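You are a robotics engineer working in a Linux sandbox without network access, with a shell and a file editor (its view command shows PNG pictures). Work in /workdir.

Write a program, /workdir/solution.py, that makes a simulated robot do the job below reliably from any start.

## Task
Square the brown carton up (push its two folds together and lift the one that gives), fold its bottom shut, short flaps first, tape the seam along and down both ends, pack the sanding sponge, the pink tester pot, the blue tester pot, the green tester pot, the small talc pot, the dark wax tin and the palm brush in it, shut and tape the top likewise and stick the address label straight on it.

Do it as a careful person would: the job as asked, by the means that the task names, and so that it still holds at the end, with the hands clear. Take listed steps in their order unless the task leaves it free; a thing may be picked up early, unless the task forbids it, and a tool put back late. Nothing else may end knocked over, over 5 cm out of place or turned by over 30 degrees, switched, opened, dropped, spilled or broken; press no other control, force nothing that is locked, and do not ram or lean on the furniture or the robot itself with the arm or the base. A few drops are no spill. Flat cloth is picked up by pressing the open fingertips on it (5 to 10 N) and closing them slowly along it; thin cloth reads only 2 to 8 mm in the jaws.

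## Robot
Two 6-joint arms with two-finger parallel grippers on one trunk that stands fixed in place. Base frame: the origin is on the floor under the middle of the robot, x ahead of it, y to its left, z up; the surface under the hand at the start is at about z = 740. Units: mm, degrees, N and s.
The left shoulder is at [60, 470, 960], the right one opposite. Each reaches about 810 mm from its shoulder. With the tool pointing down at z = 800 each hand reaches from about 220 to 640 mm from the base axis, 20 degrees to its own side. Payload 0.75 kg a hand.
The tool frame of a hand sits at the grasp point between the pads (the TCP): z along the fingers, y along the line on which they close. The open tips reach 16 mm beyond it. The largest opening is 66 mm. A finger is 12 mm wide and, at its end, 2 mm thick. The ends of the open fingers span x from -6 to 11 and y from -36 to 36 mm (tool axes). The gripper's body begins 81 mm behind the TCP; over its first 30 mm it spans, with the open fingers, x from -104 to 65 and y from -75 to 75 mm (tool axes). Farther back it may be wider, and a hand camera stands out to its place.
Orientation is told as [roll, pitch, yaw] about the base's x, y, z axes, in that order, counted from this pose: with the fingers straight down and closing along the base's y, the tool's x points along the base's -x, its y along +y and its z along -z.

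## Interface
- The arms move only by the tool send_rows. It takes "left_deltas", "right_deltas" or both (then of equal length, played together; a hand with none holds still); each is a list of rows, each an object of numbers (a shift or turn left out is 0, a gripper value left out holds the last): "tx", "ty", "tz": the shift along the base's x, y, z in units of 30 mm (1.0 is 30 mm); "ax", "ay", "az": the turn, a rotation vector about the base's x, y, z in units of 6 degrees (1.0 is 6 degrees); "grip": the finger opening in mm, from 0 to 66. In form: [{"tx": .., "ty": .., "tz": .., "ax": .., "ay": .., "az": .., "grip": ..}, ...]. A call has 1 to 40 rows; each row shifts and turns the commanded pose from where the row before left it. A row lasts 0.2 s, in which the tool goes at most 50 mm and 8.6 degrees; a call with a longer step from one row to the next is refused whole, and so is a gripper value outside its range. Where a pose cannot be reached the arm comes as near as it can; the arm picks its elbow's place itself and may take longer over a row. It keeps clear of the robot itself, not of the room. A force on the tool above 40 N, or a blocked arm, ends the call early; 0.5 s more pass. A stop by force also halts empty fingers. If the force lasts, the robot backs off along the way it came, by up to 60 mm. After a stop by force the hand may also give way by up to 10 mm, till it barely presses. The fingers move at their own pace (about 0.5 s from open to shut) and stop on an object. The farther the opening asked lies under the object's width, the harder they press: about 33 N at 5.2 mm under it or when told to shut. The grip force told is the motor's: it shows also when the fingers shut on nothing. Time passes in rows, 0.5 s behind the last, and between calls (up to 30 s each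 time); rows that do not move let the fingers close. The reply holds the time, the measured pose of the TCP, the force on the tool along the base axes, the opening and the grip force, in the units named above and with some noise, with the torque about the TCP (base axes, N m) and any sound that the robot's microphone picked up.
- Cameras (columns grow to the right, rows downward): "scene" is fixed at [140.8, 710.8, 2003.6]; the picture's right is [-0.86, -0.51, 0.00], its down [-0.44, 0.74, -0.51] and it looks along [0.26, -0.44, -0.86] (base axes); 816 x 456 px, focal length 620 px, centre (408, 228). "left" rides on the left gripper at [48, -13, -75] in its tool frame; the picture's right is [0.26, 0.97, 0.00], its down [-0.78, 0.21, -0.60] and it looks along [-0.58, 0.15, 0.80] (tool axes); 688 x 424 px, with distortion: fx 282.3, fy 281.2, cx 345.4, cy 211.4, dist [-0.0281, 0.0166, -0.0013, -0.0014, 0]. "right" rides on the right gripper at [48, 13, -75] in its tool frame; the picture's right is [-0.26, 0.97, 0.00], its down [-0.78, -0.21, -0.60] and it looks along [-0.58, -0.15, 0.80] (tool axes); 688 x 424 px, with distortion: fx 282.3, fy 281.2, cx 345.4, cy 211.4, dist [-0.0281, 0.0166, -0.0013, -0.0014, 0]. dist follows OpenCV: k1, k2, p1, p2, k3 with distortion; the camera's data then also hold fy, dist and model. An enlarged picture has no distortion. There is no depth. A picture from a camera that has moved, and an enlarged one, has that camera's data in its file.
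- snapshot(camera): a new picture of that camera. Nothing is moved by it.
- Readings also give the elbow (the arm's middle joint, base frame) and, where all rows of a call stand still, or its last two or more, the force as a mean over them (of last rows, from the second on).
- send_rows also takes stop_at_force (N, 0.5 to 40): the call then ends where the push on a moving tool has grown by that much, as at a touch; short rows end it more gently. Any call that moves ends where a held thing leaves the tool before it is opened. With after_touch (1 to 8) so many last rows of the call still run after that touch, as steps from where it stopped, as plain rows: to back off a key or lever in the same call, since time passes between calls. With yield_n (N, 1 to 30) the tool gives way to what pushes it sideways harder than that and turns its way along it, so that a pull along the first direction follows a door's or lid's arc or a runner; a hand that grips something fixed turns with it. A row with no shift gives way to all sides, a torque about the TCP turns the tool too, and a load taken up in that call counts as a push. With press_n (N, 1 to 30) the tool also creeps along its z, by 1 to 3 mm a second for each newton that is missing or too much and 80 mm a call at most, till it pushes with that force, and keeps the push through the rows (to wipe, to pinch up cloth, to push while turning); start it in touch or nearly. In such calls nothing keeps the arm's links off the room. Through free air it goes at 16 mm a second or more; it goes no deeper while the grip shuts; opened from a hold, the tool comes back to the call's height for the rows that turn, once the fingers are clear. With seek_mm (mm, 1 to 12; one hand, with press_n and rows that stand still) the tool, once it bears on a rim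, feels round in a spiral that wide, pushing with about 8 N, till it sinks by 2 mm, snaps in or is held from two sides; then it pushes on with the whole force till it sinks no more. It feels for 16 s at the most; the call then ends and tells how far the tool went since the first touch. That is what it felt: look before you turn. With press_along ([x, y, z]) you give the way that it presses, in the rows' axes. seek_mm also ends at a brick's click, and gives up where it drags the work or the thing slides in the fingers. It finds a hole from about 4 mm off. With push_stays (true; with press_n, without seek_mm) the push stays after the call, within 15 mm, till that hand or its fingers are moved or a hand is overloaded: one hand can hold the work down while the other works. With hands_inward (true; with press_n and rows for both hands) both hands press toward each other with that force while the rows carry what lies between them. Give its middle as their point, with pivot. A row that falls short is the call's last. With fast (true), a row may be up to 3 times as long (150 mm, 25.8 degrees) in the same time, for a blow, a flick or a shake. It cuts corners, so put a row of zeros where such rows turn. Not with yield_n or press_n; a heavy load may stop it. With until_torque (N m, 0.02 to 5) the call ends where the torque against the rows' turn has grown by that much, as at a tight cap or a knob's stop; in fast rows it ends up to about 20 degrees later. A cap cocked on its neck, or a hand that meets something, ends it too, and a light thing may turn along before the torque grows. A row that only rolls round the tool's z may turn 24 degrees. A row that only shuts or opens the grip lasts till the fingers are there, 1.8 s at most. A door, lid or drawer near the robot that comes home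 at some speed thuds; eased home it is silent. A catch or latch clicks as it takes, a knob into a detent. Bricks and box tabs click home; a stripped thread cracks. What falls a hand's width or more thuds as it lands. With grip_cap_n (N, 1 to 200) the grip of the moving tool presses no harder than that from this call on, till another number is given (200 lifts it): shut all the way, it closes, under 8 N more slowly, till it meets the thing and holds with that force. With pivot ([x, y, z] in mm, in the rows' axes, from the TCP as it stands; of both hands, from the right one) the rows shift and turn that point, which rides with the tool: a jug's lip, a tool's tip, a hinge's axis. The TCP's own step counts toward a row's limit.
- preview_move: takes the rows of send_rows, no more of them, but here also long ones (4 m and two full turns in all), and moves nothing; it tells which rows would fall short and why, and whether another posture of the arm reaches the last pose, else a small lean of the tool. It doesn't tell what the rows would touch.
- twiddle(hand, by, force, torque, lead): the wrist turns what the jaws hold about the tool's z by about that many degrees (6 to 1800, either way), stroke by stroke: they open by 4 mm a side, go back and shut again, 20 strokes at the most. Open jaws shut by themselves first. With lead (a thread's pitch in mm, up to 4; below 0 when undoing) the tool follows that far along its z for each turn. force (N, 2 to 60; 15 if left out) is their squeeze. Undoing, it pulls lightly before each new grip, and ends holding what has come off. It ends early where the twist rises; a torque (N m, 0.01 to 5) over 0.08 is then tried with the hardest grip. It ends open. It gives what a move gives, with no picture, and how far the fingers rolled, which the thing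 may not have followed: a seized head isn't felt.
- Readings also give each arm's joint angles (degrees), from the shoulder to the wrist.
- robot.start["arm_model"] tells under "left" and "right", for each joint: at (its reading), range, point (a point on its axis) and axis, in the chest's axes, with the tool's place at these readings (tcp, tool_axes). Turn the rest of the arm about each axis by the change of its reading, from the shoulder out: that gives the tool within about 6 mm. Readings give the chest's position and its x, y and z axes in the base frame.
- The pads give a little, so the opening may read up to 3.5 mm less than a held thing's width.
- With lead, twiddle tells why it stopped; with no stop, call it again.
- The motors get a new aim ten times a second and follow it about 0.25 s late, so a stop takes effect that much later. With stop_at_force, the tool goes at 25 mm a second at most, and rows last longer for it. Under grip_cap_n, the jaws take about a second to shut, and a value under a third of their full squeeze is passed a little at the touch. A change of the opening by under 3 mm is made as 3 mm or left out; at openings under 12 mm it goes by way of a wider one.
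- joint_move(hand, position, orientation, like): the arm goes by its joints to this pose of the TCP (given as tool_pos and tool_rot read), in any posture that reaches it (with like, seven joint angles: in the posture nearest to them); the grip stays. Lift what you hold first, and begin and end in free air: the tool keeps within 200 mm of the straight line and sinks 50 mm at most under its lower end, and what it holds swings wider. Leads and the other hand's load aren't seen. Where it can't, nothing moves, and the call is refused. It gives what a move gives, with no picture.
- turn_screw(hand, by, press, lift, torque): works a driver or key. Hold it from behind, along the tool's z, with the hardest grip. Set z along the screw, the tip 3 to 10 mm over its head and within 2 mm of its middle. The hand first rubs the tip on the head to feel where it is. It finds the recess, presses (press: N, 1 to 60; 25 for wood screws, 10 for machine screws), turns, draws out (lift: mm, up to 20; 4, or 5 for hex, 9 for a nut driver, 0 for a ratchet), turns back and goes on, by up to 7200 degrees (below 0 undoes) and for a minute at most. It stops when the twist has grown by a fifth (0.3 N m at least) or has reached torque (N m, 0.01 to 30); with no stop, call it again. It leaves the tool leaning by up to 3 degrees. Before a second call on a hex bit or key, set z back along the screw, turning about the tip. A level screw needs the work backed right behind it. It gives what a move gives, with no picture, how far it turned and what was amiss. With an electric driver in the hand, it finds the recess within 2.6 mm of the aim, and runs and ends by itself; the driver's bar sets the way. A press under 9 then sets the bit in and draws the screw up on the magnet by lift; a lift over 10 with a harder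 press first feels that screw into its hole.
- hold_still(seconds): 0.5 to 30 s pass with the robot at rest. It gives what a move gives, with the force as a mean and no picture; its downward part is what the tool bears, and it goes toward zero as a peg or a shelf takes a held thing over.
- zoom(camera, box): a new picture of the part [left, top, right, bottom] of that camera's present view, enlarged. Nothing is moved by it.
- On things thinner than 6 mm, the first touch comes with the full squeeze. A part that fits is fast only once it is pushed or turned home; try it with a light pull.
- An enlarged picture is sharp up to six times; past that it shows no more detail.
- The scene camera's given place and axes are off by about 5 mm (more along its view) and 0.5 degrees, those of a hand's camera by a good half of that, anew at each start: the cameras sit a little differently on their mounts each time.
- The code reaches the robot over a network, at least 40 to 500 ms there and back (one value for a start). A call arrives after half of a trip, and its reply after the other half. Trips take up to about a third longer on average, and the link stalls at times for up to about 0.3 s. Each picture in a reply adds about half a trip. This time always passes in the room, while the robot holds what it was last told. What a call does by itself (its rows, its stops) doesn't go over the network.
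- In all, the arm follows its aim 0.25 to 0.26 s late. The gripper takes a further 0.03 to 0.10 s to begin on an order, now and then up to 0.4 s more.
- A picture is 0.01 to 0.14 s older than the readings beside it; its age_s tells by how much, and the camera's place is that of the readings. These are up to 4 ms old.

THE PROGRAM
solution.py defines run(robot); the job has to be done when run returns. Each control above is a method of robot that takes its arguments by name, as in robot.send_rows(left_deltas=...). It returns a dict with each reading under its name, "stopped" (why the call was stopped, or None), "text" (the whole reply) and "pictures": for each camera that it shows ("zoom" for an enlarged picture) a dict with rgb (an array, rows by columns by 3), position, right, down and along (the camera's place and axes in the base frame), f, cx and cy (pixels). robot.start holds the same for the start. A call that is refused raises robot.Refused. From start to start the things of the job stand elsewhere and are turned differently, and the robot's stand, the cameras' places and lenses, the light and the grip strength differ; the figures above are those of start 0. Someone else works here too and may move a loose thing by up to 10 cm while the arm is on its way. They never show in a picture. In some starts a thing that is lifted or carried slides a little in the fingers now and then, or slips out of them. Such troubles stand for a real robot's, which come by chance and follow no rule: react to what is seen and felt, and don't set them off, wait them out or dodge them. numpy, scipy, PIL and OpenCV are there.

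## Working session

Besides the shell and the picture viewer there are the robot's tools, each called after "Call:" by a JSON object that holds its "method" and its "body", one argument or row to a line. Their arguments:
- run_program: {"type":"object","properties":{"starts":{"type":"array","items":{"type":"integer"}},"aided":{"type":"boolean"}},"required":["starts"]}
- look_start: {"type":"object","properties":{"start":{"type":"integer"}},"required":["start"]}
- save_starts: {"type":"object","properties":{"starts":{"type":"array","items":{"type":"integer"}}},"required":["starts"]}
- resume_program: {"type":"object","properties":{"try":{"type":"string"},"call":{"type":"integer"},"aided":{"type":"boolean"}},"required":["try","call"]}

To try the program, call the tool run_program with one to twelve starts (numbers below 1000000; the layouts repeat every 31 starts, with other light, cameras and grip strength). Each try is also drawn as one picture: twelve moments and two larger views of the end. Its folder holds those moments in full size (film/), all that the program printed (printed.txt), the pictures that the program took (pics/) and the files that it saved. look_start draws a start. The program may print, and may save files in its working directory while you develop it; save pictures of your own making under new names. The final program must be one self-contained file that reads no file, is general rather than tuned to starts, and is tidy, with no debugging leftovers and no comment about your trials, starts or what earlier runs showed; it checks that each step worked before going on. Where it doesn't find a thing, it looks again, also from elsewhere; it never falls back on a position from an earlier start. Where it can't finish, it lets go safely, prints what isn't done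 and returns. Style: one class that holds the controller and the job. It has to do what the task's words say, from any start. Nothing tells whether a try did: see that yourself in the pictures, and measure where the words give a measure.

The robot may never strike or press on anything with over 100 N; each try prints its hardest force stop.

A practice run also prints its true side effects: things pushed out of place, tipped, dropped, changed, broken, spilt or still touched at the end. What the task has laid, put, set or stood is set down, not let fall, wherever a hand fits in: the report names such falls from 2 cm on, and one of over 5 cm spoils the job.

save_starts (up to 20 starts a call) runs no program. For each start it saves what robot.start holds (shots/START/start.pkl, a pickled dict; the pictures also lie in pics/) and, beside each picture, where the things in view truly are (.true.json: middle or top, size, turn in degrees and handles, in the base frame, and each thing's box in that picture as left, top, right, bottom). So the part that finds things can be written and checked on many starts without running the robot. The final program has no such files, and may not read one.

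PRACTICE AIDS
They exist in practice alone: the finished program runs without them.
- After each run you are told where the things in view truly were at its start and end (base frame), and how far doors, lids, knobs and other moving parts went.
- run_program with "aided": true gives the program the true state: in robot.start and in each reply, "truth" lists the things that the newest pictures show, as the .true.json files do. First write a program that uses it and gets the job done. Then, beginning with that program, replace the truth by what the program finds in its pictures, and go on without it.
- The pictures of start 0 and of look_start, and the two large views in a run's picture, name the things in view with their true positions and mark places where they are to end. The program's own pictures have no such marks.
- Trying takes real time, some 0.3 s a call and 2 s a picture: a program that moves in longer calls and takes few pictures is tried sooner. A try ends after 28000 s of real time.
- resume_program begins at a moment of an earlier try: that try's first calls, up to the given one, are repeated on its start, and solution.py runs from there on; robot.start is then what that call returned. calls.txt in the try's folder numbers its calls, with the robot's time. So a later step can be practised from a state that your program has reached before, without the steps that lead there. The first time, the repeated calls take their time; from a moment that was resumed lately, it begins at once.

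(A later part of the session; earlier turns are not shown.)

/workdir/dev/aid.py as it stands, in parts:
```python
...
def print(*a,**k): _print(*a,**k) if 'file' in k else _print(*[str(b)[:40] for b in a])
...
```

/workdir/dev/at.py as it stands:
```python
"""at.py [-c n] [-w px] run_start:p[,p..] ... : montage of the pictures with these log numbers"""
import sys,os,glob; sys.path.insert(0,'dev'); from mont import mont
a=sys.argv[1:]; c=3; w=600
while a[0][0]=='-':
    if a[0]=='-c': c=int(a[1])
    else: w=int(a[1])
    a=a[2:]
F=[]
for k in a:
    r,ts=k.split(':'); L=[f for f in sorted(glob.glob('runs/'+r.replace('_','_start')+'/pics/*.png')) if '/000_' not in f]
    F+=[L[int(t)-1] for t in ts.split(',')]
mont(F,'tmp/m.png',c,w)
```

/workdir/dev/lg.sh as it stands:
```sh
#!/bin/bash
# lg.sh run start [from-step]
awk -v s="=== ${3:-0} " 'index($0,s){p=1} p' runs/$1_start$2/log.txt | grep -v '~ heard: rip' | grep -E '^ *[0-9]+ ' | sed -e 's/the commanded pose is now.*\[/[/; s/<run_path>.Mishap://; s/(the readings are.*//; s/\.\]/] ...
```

```bash
cd /workdir && for s in 1 7 18; do echo "#### $s"; dev/lg.sh 084 $s 4 | grep -E 'gun|stopped|LET GO|limit|short|taping|find|trouble' | head -34; done
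```

```text
#### 1
 281 find v10 [368 19] -86 sk 88 [95 88 -1 -1] sh 0.44 | [367 19 881] yaw -87 V- tilt 0 th 88 lb93 rb92
 293 taping spot 380 -30 -30 31.73
 328 find v12 [387 -31] -28 sk 89 [90 87 87 91] sh 0.36 | [387 -32 881] yaw -28 V- tilt 0 th 88 fb90 bb90 lb93 rb92
 328 --- gun: call 151
 338 tape gun [566 -420] 3 sc 0.47 err [8 -1] 2.0
 345 gun r [394 -396 745] err [5 -0 1] F [-6 -1 12] gap 21.8
 345 !! stopped stopped in row 6 (right hand): the held thing left the tool; the commanded pose is now the measured one
 348 !! short right row 6 (row 6: the arm can't take that pose from this posture; short by 7.0 mm and 1.0 degrees) ['seal', 'take_gun', 'take_gun', 'move']
 436 !! limit right [65.3 19.2 17 -8.6 93.6 -6.4] ['seal', 'return_gun', 'shift', 'move']
 441 find v14 [392 -40] -28 sk 89 [90 89 55 56] sh 0.49 | [392 -42 881] yaw -28 V- tilt 0 th 88 fb53 bb54 lb93 rb92
 441 >> trouble p66 [392 -42 881] yaw -28 V- tilt 0 th 88 fb53 bb54 lb93 rb92
 441 !! LET GO the tape has not taken ['seal']
 450 find v15 [393 -41] -27 sk 88 [90 89 54 55] sh 0.43 | [392 -42 881] yaw -28 V- tilt 0 th 88 fb53 bb54 lb93 rb92
 450 !! short left row 14 (row 14: the arm is stretched; short by 9.0 mm and 2.0 degrees) ['press_long_flaps', 'approach', 'swing', 'glide']
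 467 find v17 [391 -44] -28 sk 88 [87 90 89 93] sh 0.30 | [390 -45 881] yaw -28 V- tilt 0 th 88 fb90 bb90 lb93 rb92
 467 --- gun: call 226
 475 tape gun [564 -424] 3 sc 0.38 err [5 -5] 2.0
 485 gun r [386 -400 745] err [-0 1 1] F [-5 -0 3] gap 21.8
 485 !! short right row 11 (row 11: the arm can't take that pose from this posture; short by 7.0 mm and 1.0 degrees) ['seal', 'take_gun', 'take_gun', 'move']
 572 !! short right row 1 (row 1: the arm can't take that pose from this posture; short by 6.0 mm and 1.0 degrees) ['persist', 'seal', 'return_gun', 'move']
 592 find v19 [391 -41] -27 sk 88 [86 85 90 90] sh 0.43 | [392 -42 881] yaw -28 V- tilt 0 th 88 fb90 bb90 lb92 rb92
 643 find v21 [369 21] -112 sk 92 [3 2 1 2] sh 0.60 | [370 21 797] yaw -113 V+ tilt 0 th 88 
 689 find v23 [367 18] -92 sk 93 [-25 -24 -18 -18] sh 0.47 | [367 18 798] yaw -92 V+ tilt 0 th 88 ft-20 bt-18 lt-24 rt-23
 706 find v24 [367 18] -92 sk 92 [-25 -24 -17 -20] sh 0.51 | [367 18 798] yaw -92 V+ tilt 0 th 88 bt-18 lb90 lt-24 rt-23
 740 find v25 [367 -25] -90 sk 92 [-23 -24 -17 -21] sh 0.43 | [368 -27 798] yaw -90 V+ tilt 0 th 88 bt-18 lb90 lt-24 rt-23
 772 find v26 [367 -26] -90 sk 92 [-23 -25 -17 -21] sh 0.44 | [368 -26 798] yaw -90 V+ tilt 0 th 88 fb90 ft-20 bt-18 lb90 lt-24 rt-23
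 803 find v27 [367 -26] -90 sk 92 [-24 -24 -17 -21] sh 0.47 | [368 -26 798] yaw -90 V+ tilt 0 th 88 ft-20 lb90 lt-24 rt-23
 836 find v28 [369 -27] -90 sk 92 [-23 -24 -17 -20] sh 0.54 | [369 -29 798] yaw -90 V+ tilt 0 th 88 bt-18 lt-24 rt-23
 868 find v29 [371 -27] -91 sk 92 [-25 -24 -17 -20] sh 0.45 | [371 -28 798] yaw -92 V+ tilt 0 th 88 bt-18 lb90 lt-24 rt-23
 911 find v30 [376 -29] -93 sk 92 [-25 -24 -17 -20] sh 0.50 | [374 -30 798] yaw -92 V+ tilt 0 th 90 bt-18 rt-23
 929 find v31 [373 -28] -92 sk 92 [-26 -25 -17 -18] sh 0.42 | [373 -30 798] yaw -92 V+ tilt 0 th 88 ft-20 bt-18 lt-24 rt-23
 947 find v32 [374 -30] -92 sk 93 [-25 -24 -18 -18] sh 0.50 | [373 -30 798] yaw -92 V+ tilt 0 th 88 ft-20 bt-18 lt-24 rt-23
1000 find v34 [373 -30] -92 sk 93 [92 94 -17 -19] sh 0.39 | [373 -30 797] yaw -92 V+ tilt 0 th 88 ft-20 bt-17 lt92 rt92
1014 taping spot 430 -80 -35 25.63
#### 7
 297 find v10 [362 47] -84 sk 88 [90 90 -1 -0] sh 0.35 | [359 47 881] yaw -86 V- tilt 0 th 88 lb92 rb93
 309 taping spot 420 20 -30 -13.77
 316 !! limit right [41.4 50.4 17 21.4 117.5 80.6] ['seal', 'shut_long_flaps', 'take_long_flaps', 'move']
 323 !! stopped stopped in row 19 (right hand): the force on the tool passed its limit at 40 N 
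 328 !! stopped stopped in row 9 (right hand): the held thing left the tool; the commanded pose is now the measured one
 353 find v12 [409 -26] -21 sk 88 [90 89 90 15] sh 0.35 | [402 -30 881] yaw -22 V- tilt 0 th 88 fb53 bb12 lb92 rb92
 353 >> trouble p59 [402 -30 881] yaw -22 V- tilt 0 th 88 fb53 bb12 lb92 rb92
 353 !! LET GO the long flaps are not down ['seal', 'shut_long_flaps']
 361 find v13 [401 -28] -21 sk 87 [88 84 88 10] sh 0.48 | [398 -29 881] yaw -21 V- tilt 0 th 88 fb53 bb10 lb92 rb92
 397 find v15 [404 -31] -19 sk 87 [90 89 93 93] sh 0.32 | [400 -33 881] yaw -19 V- tilt 0 th 88 fb90 bb90 lb96 rb92
 397 --- gun: call 195
 406 tape gun [563 -196] 14 sc 0.06 err [7 -11] 2.0
 417 tape gun [556 -228] 12 sc 0.66 err [0 -38] 2.0
 437 gun r [381 -231 748] err [5 2 4] F [-4 -4 8] gap 21.8
 437 !! stopped stopped in row 10 (right hand): the held thing left the tool; the commanded pose is now the measured one
 528 !! limit right [57.5 18.8 17.6 4 93.1 -16 ] ['seal', 'return_gun', 'shift', 'move']
 536 find v17 [407 -41] -18 sk 87 [90 84 56 56] sh 0.43 | [403 -43 881] yaw -18 V- tilt 0 th 88 fb53 bb54 lb92 rb92
 536 >> trouble p79 [403 -43 881] yaw -18 V- tilt 0 th 88 fb53 bb54 lb92 rb92
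 536 !! LET GO the tape has not taken ['seal']
 544 find v18 [407 -41] -19 sk 87 [87 84 54 56] sh 0.43 | [403 -43 881] yaw -18 V- tilt 0 th 88 fb53 bb54 lb92 rb92
 557 find v20 [406 -44] -18 sk 87 [90 89 93 92] sh 0.26 | [402 -46 881] yaw -18 V- tilt 0 th 88 fb90 bb90 lb92 rb92
 562 find v21 [406 -42] -19 sk 87 [90 90 91 94] sh 0.28 | [402 -46 881] yaw -18 V- tilt 0 th 88 fb90 bb90 lb92 rb92
 562 --- gun: call 284
 571 tape gun [560 -227] 14 sc 0.01 err [34 21] 32.0
 583 tape gun [531 -196] 33 sc 0.70 err [8 2] 32.0
 594 !! limit right [34.6 8.5 149.2 -176.7 17.9 -2 ] ['take_gun', 'take_gun', 'grasp_gun', 'move']
 595 !! limit right [34.6 8.5 149.2 -176.7 17.9 -2 ] ['seal', 'take_gun', 'take_gun', 'grasp_gun']
 595 !! short right row 1 (row 1: joint 4 at its end (1 is at the shoulder); short by 4.0 mm and 2.0 degrees) ['seal', 'take_gun', 'take_gun', 'grasp_gun']
 596 !! limit right [34.5 23.4 146.6 -178 30.1 -0.5] ['take_gun', 'take_gun', 'grasp_gun', 'move']
 598 !! limit right [34.5 23.4 146.6 -178 30.1 -0.5] ['seal', 'take_gun', 'take_gun', 'grasp_gun']
 598 !! short right row 1 (row 1: joint 4 at its end (1 is at the shoulder); short by 4.0 mm and 3.0 degrees) ['seal', 'take_gun', 'take_gun', 'grasp_gun']
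 599 !! limit right [34.5 25.4 145.7 -178.1 31.2 -0.4] ['take_gun', 'take_gun', 'grasp_gun', 'move']
 602 gun r [371 -267 747] err [5 -3 3] F [-8 -2 8] gap 23.4
 602 !! limit right [27.8 -12 145.5 -332.8 7.3 149 ] ['seal', 'take_gun', 'take_gun', 'move']
#### 18
 242 !! stopped stopped in row 30 (left hand): the force on the tool passed its limit at 40 N 
 278 !! stopped stopped in row 2 (left hand): the force on the tool passed its limit at 41 N 
 278 !! stopped stopped in row 7 (left hand): the force on the tool passed its limit at 45 N 
 280 >> trouble p44 [352 21 881] yaw -77 V- tilt 0 th 90 bb-3 lb99 rb137
 280 !! LET GO stopped in row 7 (left hand): the force on the tool passed its limit at 45 N 
 291 find v8 [351 11] -75 sk 87 [9 27 -9 -0] sh 0.28 | [349 12 881] yaw -75 V- tilt 0 th 88 lb60 rb87
 342 find v10 [353 9] -74 sk 87 [88 94 -10 -1] sh 0.38 | [351 10 881] yaw -75 V- tilt 0 th 88 lb93 rb90
 352 taping spot 380 -30 -30 31.73
 386 find v12 [381 -28] -29 sk 90 [88 88 83 91] sh 0.33 | [382 -31 881] yaw -28 V- tilt 0 th 88 fb90 bb90 lb93 rb91
 386 --- gun: call 166
 393 tape gun [566 -380] -0 sc 0.20 err [5 -1] 0.0
 401 gun r [394 -345 747] err [4 1 3] F [-4 -3 9] gap 21.8
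 404 !! stopped stopped in row 6 (right hand): the held thing left the tool; the commanded pose is now the measured one
 487 !! limit right [67.4 19.5 17 -11.6 93.8 -4.1] ['seal', 'return_gun', 'shift', 'move']
 492 find v14 [387 -37] -29 sk 89 [76 77 55 56] sh 0.38 | [386 -41 881] yaw -29 V- tilt 0 th 88 fb53 bb53 lb93 rb90
 492 >> trouble p68 [386 -41 881] yaw -29 V- tilt 0 th 88 fb53 bb53 lb93 rb90
 492 !! LET GO the tape has not taken ['seal']
 499 find v15 [387 -37] -29 sk 89 [81 78 55 56] sh 0.39 | [386 -41 881] yaw -29 V- tilt 0 th 88 fb53 bb53 lb93 rb90
 499 !! short left row 14 (row 14: the arm is stretched; short by 19.0 mm and 4.0 degrees) ['press_long_flaps', 'approach', 'swing', 'glide']
 513 find v17 [384 -40] -29 sk 90 [90 87 85 90] sh 0.31 | [385 -43 881] yaw -28 V- tilt 0 th 88 fb90 bb90 lb93 rb91
 513 --- gun: call 242
 521 tape gun [579 -366] 9 sc 0.04 err [93 54] 20.0
 531 tape gun [490 -401] 15 sc 0.89 err [2 3] 20.0
 531 !! short right row 17 (row 17: the arm would meet the robot's body; short by 16.0 mm and 8.0 degrees) ['take_gun', 'grasp_gun', 'swing', 'glide']
 535 >> trouble p82 [385 -43 881] yaw -28 V- tilt 0 th 88 fb90 bb90 lb93 rb91
 535 !! LET GO <run_path>.Blocked: there is no way there ['seal', 'take_gun', 'take_gun', 'grasp_gun', 'swing', 'leave_way_to_robot']
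 546 find v18 [384 -34] -28 sk 89 [90 76 56 56] sh 0.49 | [383 -37 881] yaw -28 V- tilt 0 th 88 fb54 bb53 lb93 rb90
 546 !! limit right [11 -23.4 147.7 0.8 47.7 175.2] ['slide_gun', 'grasp_gun', 'swing', 'glide']
 552 tape gun [488 -373] 22 sc 0.28 err [1 13] 20.0
 561 tape gun [493 -391] 21 sc 0.80 err [5 -1] 20.0
 574 gun r [298 -428 750] err [-1 1 -2] F [-6 -0 5] gap 30.8
 574 >> trouble p91 [383 -37 881] yaw -28 V- tilt 0 th 88 bb53 lb93 rb90
 574 !! LET GO the hand has missed the gun's handle ['seal', 'draw_gun_out', 'slide_gun', 'grasp_gun']
 587 find v19 [384 -33] -29 sk 89 [90 77 56 56] sh 0.46 | [383 -37 881] yaw -28 V- tilt 0 th 88 fb54 bb53 lb93 rb90
```

```bash
cd /workdir && for s in 1 8; do grep -A22 -m1 ' gauge \[-\?[ 0-9.-]*[1-9]' runs/084_start$s/log.txt | cut -c1-100; done; grep -h 'take_gun' runs/084_start{1,7,18}/trace.txt | cut -c1-200
```

```text
 497  gauge [-0.1  1.3  5.9 -0.6 -0.3  0. ] [0.  0.4 0.1]
 497  gauged roller [161.   8. -41.] err [-1.  1. -0.] F [ -8. -12.  -9.]
 501   ~ heard: rip
 503  press roller [134.  -0. -57.] err [-1. -0. -5.] F [15. 14. -1.]
 503   ~ heard: rip
 504   ~ heard: rip
 511  above roller [108.  -0.  28.] err [-0. -0.  1.] F [  1.   3. -10.]
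 513  landed roller [103.   1.   7.] err [-4. -2. -6.] F [ 3.  5. -1.]
 513   ~ heard: rip, rip
 516  50 roller [51.  0.  6.] err [ 1. -4. -6.] F [ 5. 11.  9.]
 526   ~ heard: rip, rip, rip, rip
 534  -95 roller [-97.  -2.   7.] err [-2. -5. -6.] F [ 5. -6.  2.]
 534   ~ heard: rip
 539  past roller [-140.    1.   14.] err [-0.  1.  1.] F [-2.  2. -2.]
 544   ~ heard: rip
 546  below roller [-130.    1.  -15.] err [ 1.  1. -5.] F [-15.  14.  -4.]
 546   ~ heard: rip
 547   ~ heard: rip
 550  down roller [-130.    2.  -56.] err [ 2.  2. -4.] F [-14.  13.  -5.]
 550   ~ heard: snap
 559  off roller [-169.   -1.   41.] err [ 2. -1. -4.] F [-1.  2. -9.]
 572   !! short right row 1 (row 1: the arm can't take that pose from this posture; short by 6.0 mm 
 585 taped True ['rip', 'rip', 'rip', 'rip', 'rip', 'rip', 'rip', 'rip', 'rip', 'rip', 'rip', 'snap'
 408  gauge [ 0.2  0.1  5.5  0.  -2.   1. ] [0.  0.4 0. ]
 408  gauged roller [161.  12. -45.] err [ 1.  0. -4.] F [4. 7. 1.]
 412   ~ heard: rip
 416  press roller [131.  -0. -59.] err [ 0. -0. -7.] F [16. 18. -1.]
 416   ~ heard: rip
 418   ~ heard: rip
 423  above roller [105.   1.  28.] err [-2.  1.  1.] F [10. 23.  6.]
 426  landed roller [102.   1.   8.] err [-2. -1. -4.] F [ 6. 11.  3.]
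 426   ~ heard: rip
 429  50 roller [53.  0.  7.] err [ 3. -4. -5.] F [ 4. 12. 11.]
 435   ~ heard: rip
 439   ~ heard: rip, rip, rip, rip
 447  -95 roller [-99.  -2.   6.] err [-4. -6. -7.] F [  7. -11.  -2.]
 447   ~ heard: rip
 453  past roller [-139.   -2.   13.] err [ 1. -2.  0.] F [ 11. -15.  -9.]
 457   ~ heard: rip
 459  below roller [-133.    2.  -15.] err [ 3.  2. -5.] F [-15.  15.  -5.]
 459   ~ heard: rip
 461   ~ heard: rip
 465  down roller [-131.    4.  -58.] err [ 1.  4. -6.] F [-17.  15.  -5.]
 465   ~ heard: snap
 474  off roller [-169.    1.   41.] err [ 2.  1. -4.] F [  1.  -3. -10.]
 502 taped True ['rip', 'rip', 'rip', 'rip', 'rip', 'rip', 'rip', 'rip', 'rip', 'rip', 'rip', 'snap'
155 340 take_gun/grasp_gun:1598 n5 | r [378 -395 807] e[1 2 2] F[-5 -1 4] g46 
157 343 take_gun/grasp_gun:1600 n6 | r [388 -397 751] e[2 -0 -0] F[-3 0 6] g46 
158 344 take_gun/grasp_gun:1602 n2 | r [392 -396 745] e[3 -0 1] F[-7 -1 11] g46 
160 348 take_gun/take_gun:1636 n12 | r [393 -407 818] e[4 19 -76] F[-0 -0 1] g0 stopped in row 6 (right hand): the held thing left the tool;
161 350 take_gun/take_gun:1636 n7 | r [396 -419 886] e[7 7 -8] F[0 2 -2] g0 
162 351 take_gun/take_gun:1636 n1 | r [390 -426 894] e[1 0 0] F[0 -2 -4] g0 
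230 478 take_gun/grasp_gun:1598 n5 | r [373 -399 801] e[-1 2 -4] F[-2 -0 3] g46 
233 481 take_gun/grasp_gun:1600 n6 | r [386 -401 747] e[3 0 -4] F[-4 -0 6] g46 
235 483 take_gun/grasp_gun:1602 n2 | r [385 -400 746] e[-1 1 2] F[-4 -1 6] g46 
237 488 take_gun/take_gun:1636 n12 | r [384 -426 877] e[-2  5 -17] F[1 2 -5] g22 
238 489 take_gun/take_gun:1636 n1 | r [385 -430 893] e[-1 1 -1] F[2 -2 -11] g22 
535 1073 take_gun/grasp_gun:1598 n5 | r [385 -402 810] e[0 2 5] F[-7 -0 4] g46 
537 1076 take_gun/grasp_gun:1600 n6 | r [394 -404 751] e[1 -0 0] F[-4 1 5] g46 
538 1077 take_gun/grasp_gun:1602 n2 | r [399 -403 745] e[2 0 1] F[-6 -0 9] g46 
540 1081 take_gun/take_gun:1636 n12 | r [396 -427 872] e[-1  6 -22] F[0 1 -4] g22 
541 1082 take_gun/take_gun:1636 n1 | r [396 -427 877] e[-1  6 -17] F[1 -1 -5] g22 
542 1083 take_gun/take_gun:1636 n1 | r [397 -435 893] e[0 -2 -1] F[1 -2 -11] g22 
206 431 take_gun/grasp_gun:1598 n5 | r [360 -232 806] e[-5 3 1] F[-3 -4 4] g46 
209 435 take_gun/grasp_gun:1600 n6 | r [376 -233 751] e[2 0 0] F[-2 -3 5] g46 
210 436 take_gun/grasp_gun:1602 n2 | r [379 -230 747] e[3 3 3] F[-6 -4 10] g46 
212 440 take_gun/take_gun:1636 n12 | r [379 -251 859] e[2 12 -35] F[1 1 1] g0 stopped in row 10 (right hand): the held thing left the tool
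213 442 take_gun/take_gun:1636 n4 | r [383 -258 907] e[6 5 13] F[0 1 -5] g0 
295 595 take_gun/grasp_gun:1598 n5 | r [359 -278 799] e[3 -7 -6] F[-4 -1 4] g46 
297 598 take_gun/grasp_gun:1600 n6 | r [369 -277 750] e[7 -11 -1] F[-4 -1 5] g46 
299 600 take_gun/grasp_gun:1602 n3 | r [371 -271 747] e[5 -6 3] F[-6 -2 11] g46 
301 608 take_gun/take_gun:1636 n27 | r [401 -290 934] e[36 5 40] F[3 2 -8] g22 
418 825 take_gun/grasp_gun:1598 n5 | r [379 -271 803] e[-4 -1 -2] F[-4 -1 3] g46 
420 828 take_gun/grasp_gun:1600 n6 | r [391 -264 752] e[0 2 1] F[-3 -3 5] g46 
422 830 take_gun/grasp_gun:1602 n2 | r [396 -262 747] e[3 2 3] F[-6 -4 13] g46 
424 835 take_gun/take_gun:1636 n12 | r [391 -295 892] e[-2 -2 -2] F[0  3 -10] g22 
505 981 take_gun/grasp_gun:1598 n5 | r [372 -280 869] e[-20 -18 64] F[-0 -1 1] g46 
506 982 take_gun/grasp_gun:1598 n3 | r [371 -280 865] e[-20 -18 60] F[-4 -2 1] g46 
507 983 take_gun/grasp_gun:1598 n2 | r [389 -262 803] e[-2 -0 -2] F[-2 -6 4] g46 
510 987 take_gun/grasp_gun:1600 n6 | r [400 -254 752] e[0 3 1] F[-2 -4 6] g46 
513 989 take_gun/grasp_gun:1602 n2 | r [404 -255 744] e[2 1 0] F[-3 -4 5] g46 
515 994 take_gun/take_gun:1636 n12 | r [405 -285 862] e[3  0 -32] F[2 1 -5] g22 
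516 995 take_gun/take_gun:1636 n1 | r [406 -287 867] e[4 -1 -27] F[2 3 -5] g22 
517 996 take_gun/take_gun:1636 n1 | r [401 -284 893] e[-1 1 -1] F[1  3 -11] g22 
170 395 take_gun/grasp_gun:1598 n5 | r [379 -344 806] e[1 2 1] F[2 1 3] g46 
172 398 take_gun/grasp_gun:1600 n6 | r [389 -345 752] e[1 1 1] F[-3 -2 5] g46 
174 400 take_gun/grasp_gun:1602 n2 | r [392 -345 746] e[2 1 2] F[-7 -2 11] g46 
176 404 take_gun/take_gun:1636 n12 | r [389 -379 896] e[-1 -3 2] F[0 -0 -10] g22 
```

```bash
cd /workdir && python3 dev/at.py -c 2 -w 700 084_18:89,90,91,82 && grep -E 'slide_gun|grasp_gun' runs/084_start18/trace.txt | tail -12 | cut -c1-170
```

```text
274 572 slide_gun/grasp_gun:1600 n6 | r [295 -431 758] e[-1 -1 -1] F[-5 -0 4] g46 
275 573 slide_gun/grasp_gun:1602 n2 | r [298 -430 751] e[-1 -1 -1] F[-5 -2 4] g46 
276 574 grasp_gun/grip:916 n3 | r [298 -428 750] e[-1 1 -2] F[-6 -0 5] g31 
285 594 grasp_gun/swing:974 n27 | r [273 -438 878] e[-3 -0 2] F[6 1 0] g46 
288 595 slide_gun/grasp_gun:1598 n5 | r [286 -437 813] e[-3 -1 -0] F[3 1 4] g46 
289 596 grasp_gun/settle:894 n1 | r [288 -437 812] e[-1 -1 -1] F[-1 -1 5] g46 
290 597 grasp_gun/settle:894 n1 | r [288 -436 812] e[-1 0 -1] F[2 -1 -5] g46 
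291 598 slide_gun/grasp_gun:1600 n6 | r [290 -435 788] e[-7 -2 29] F[2 0 -6] g46 stopped in row 5 (right hand): the force on the tool passed 
292 601 slide_gun/grasp_gun:1600 n8 | r [305 -431 765] e[7 1 6] F[-5 -2 4] g46 
293 601 grasp_gun/settle:894 n1 | r [297 -432 760] e[-0 0 1] F[3 -0 4] g46 
294 602 slide_gun/grasp_gun:1602 n2 | r [300 -432 752] e[-1 -0 0] F[-5 -1 5] g46 
295 604 grasp_gun/grip:916 n3 | r [301 -431 752] e[1 0 0] F[-4 -1 0] g31 
```

View /workdir/tmp/m.png

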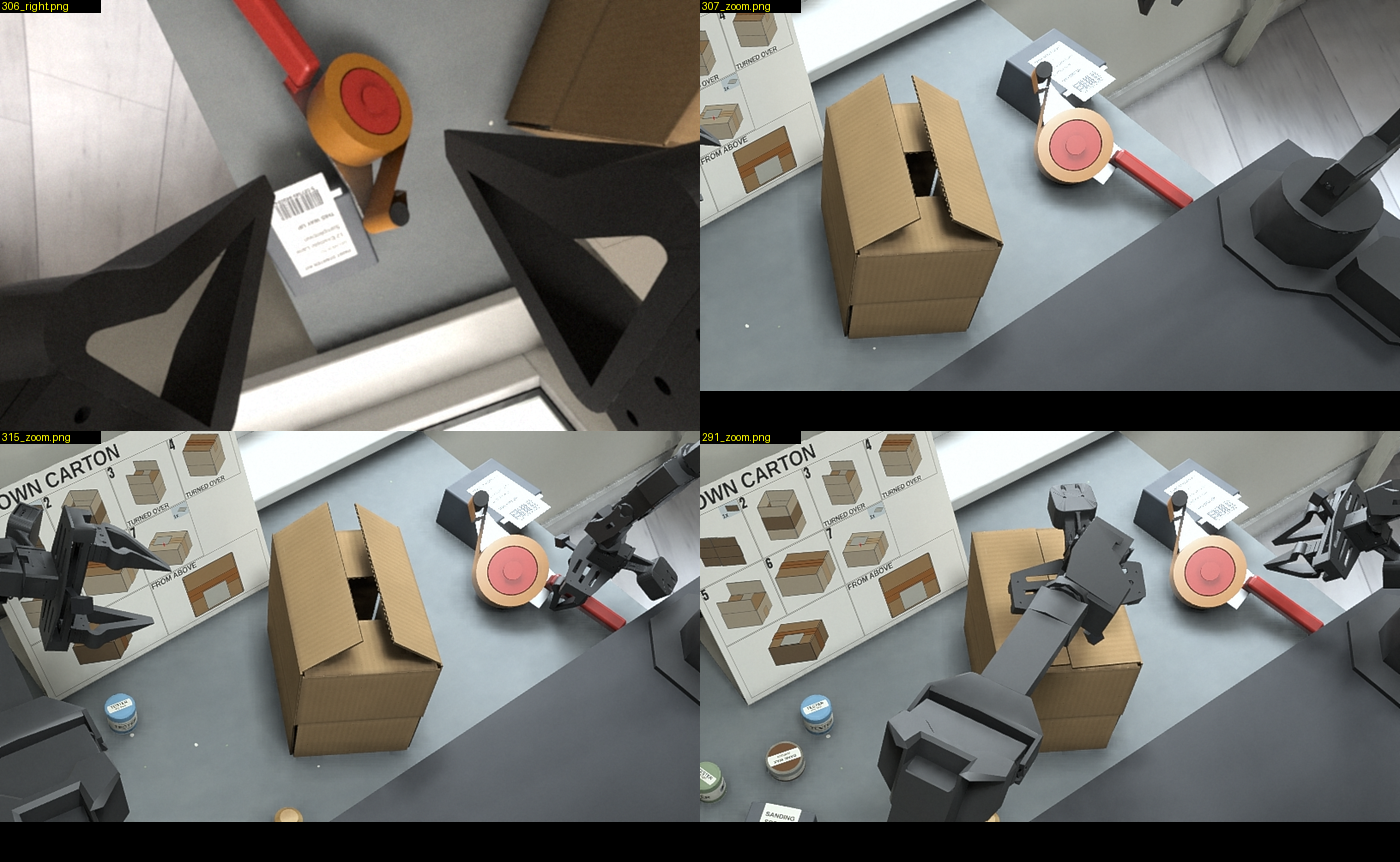

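```bash
cd /workdir && grep -h -A1 'slide_gun/grasp_gun.* n2 ' runs/08*/trace.txt | grep 'grip' | cut -c1-150; grep -l slide_gun runs/0*/trace.txt; grep -h '\. gun r' runs/08*/log.txt | sed 's/.*gap//' | sort -n | uniq -c; python3 - <<'E'
import cv2,glob
a=cv2.imread('runs/084_start18/pics/306_right.png')[0:180,200:460]; b=cv2.imread('runs/084_start18/pics/315_zoom.png'); print(b.shape); h,w=b.shape[:2]
b=b[int(h*.15):int(h*.6),int(w*.62):]
import numpy as np
cv2.imwrite('tmp/m.png',np.hstack([cv2.resize(a,(780,540),interpolation=cv2.INTER_CUBIC),cv2.resize(b,(800,540),interpolation=cv2.INTER_CUBIC)]))
E
```

```text
201 460 grasp_gun/grip:915 n3 | r [308 -292 752] e[-3 -1 -0] F[-5 -4 5] g22 
154 368 grasp_gun/grip:915 n3 | r [310 -396 753] e[-0 -2 1] F[-6 -2 4] g22 
276 574 grasp_gun/grip:916 n3 | r [298 -428 750] e[-1 1 -2] F[-6 -0 5] g31 
295 604 grasp_gun/grip:916 n3 | r [301 -431 752] e[1 0 0] F[-4 -1 0] g31 
150 364 grasp_gun/grip:916 n3 | r [318 -393 751] e[2 -0 -1] F[-6 -3 5] g22 
396 791 grasp_gun/grip:916 n3 | r [364 -262 751] e[2 -1 -1] F[-6 -4 3] g22 
runs/083_start19/trace.txt
runs/083_start6/trace.txt
runs/084_start18/trace.txt
runs/084_start2/trace.txt
runs/084_start7/trace.txt
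     10  0.0
      1  21.6
     42  21.8
     14  21.9
     28  22.0
      1  22.1
      1  23.4
      2  30.8
(456, 816, 3)
```

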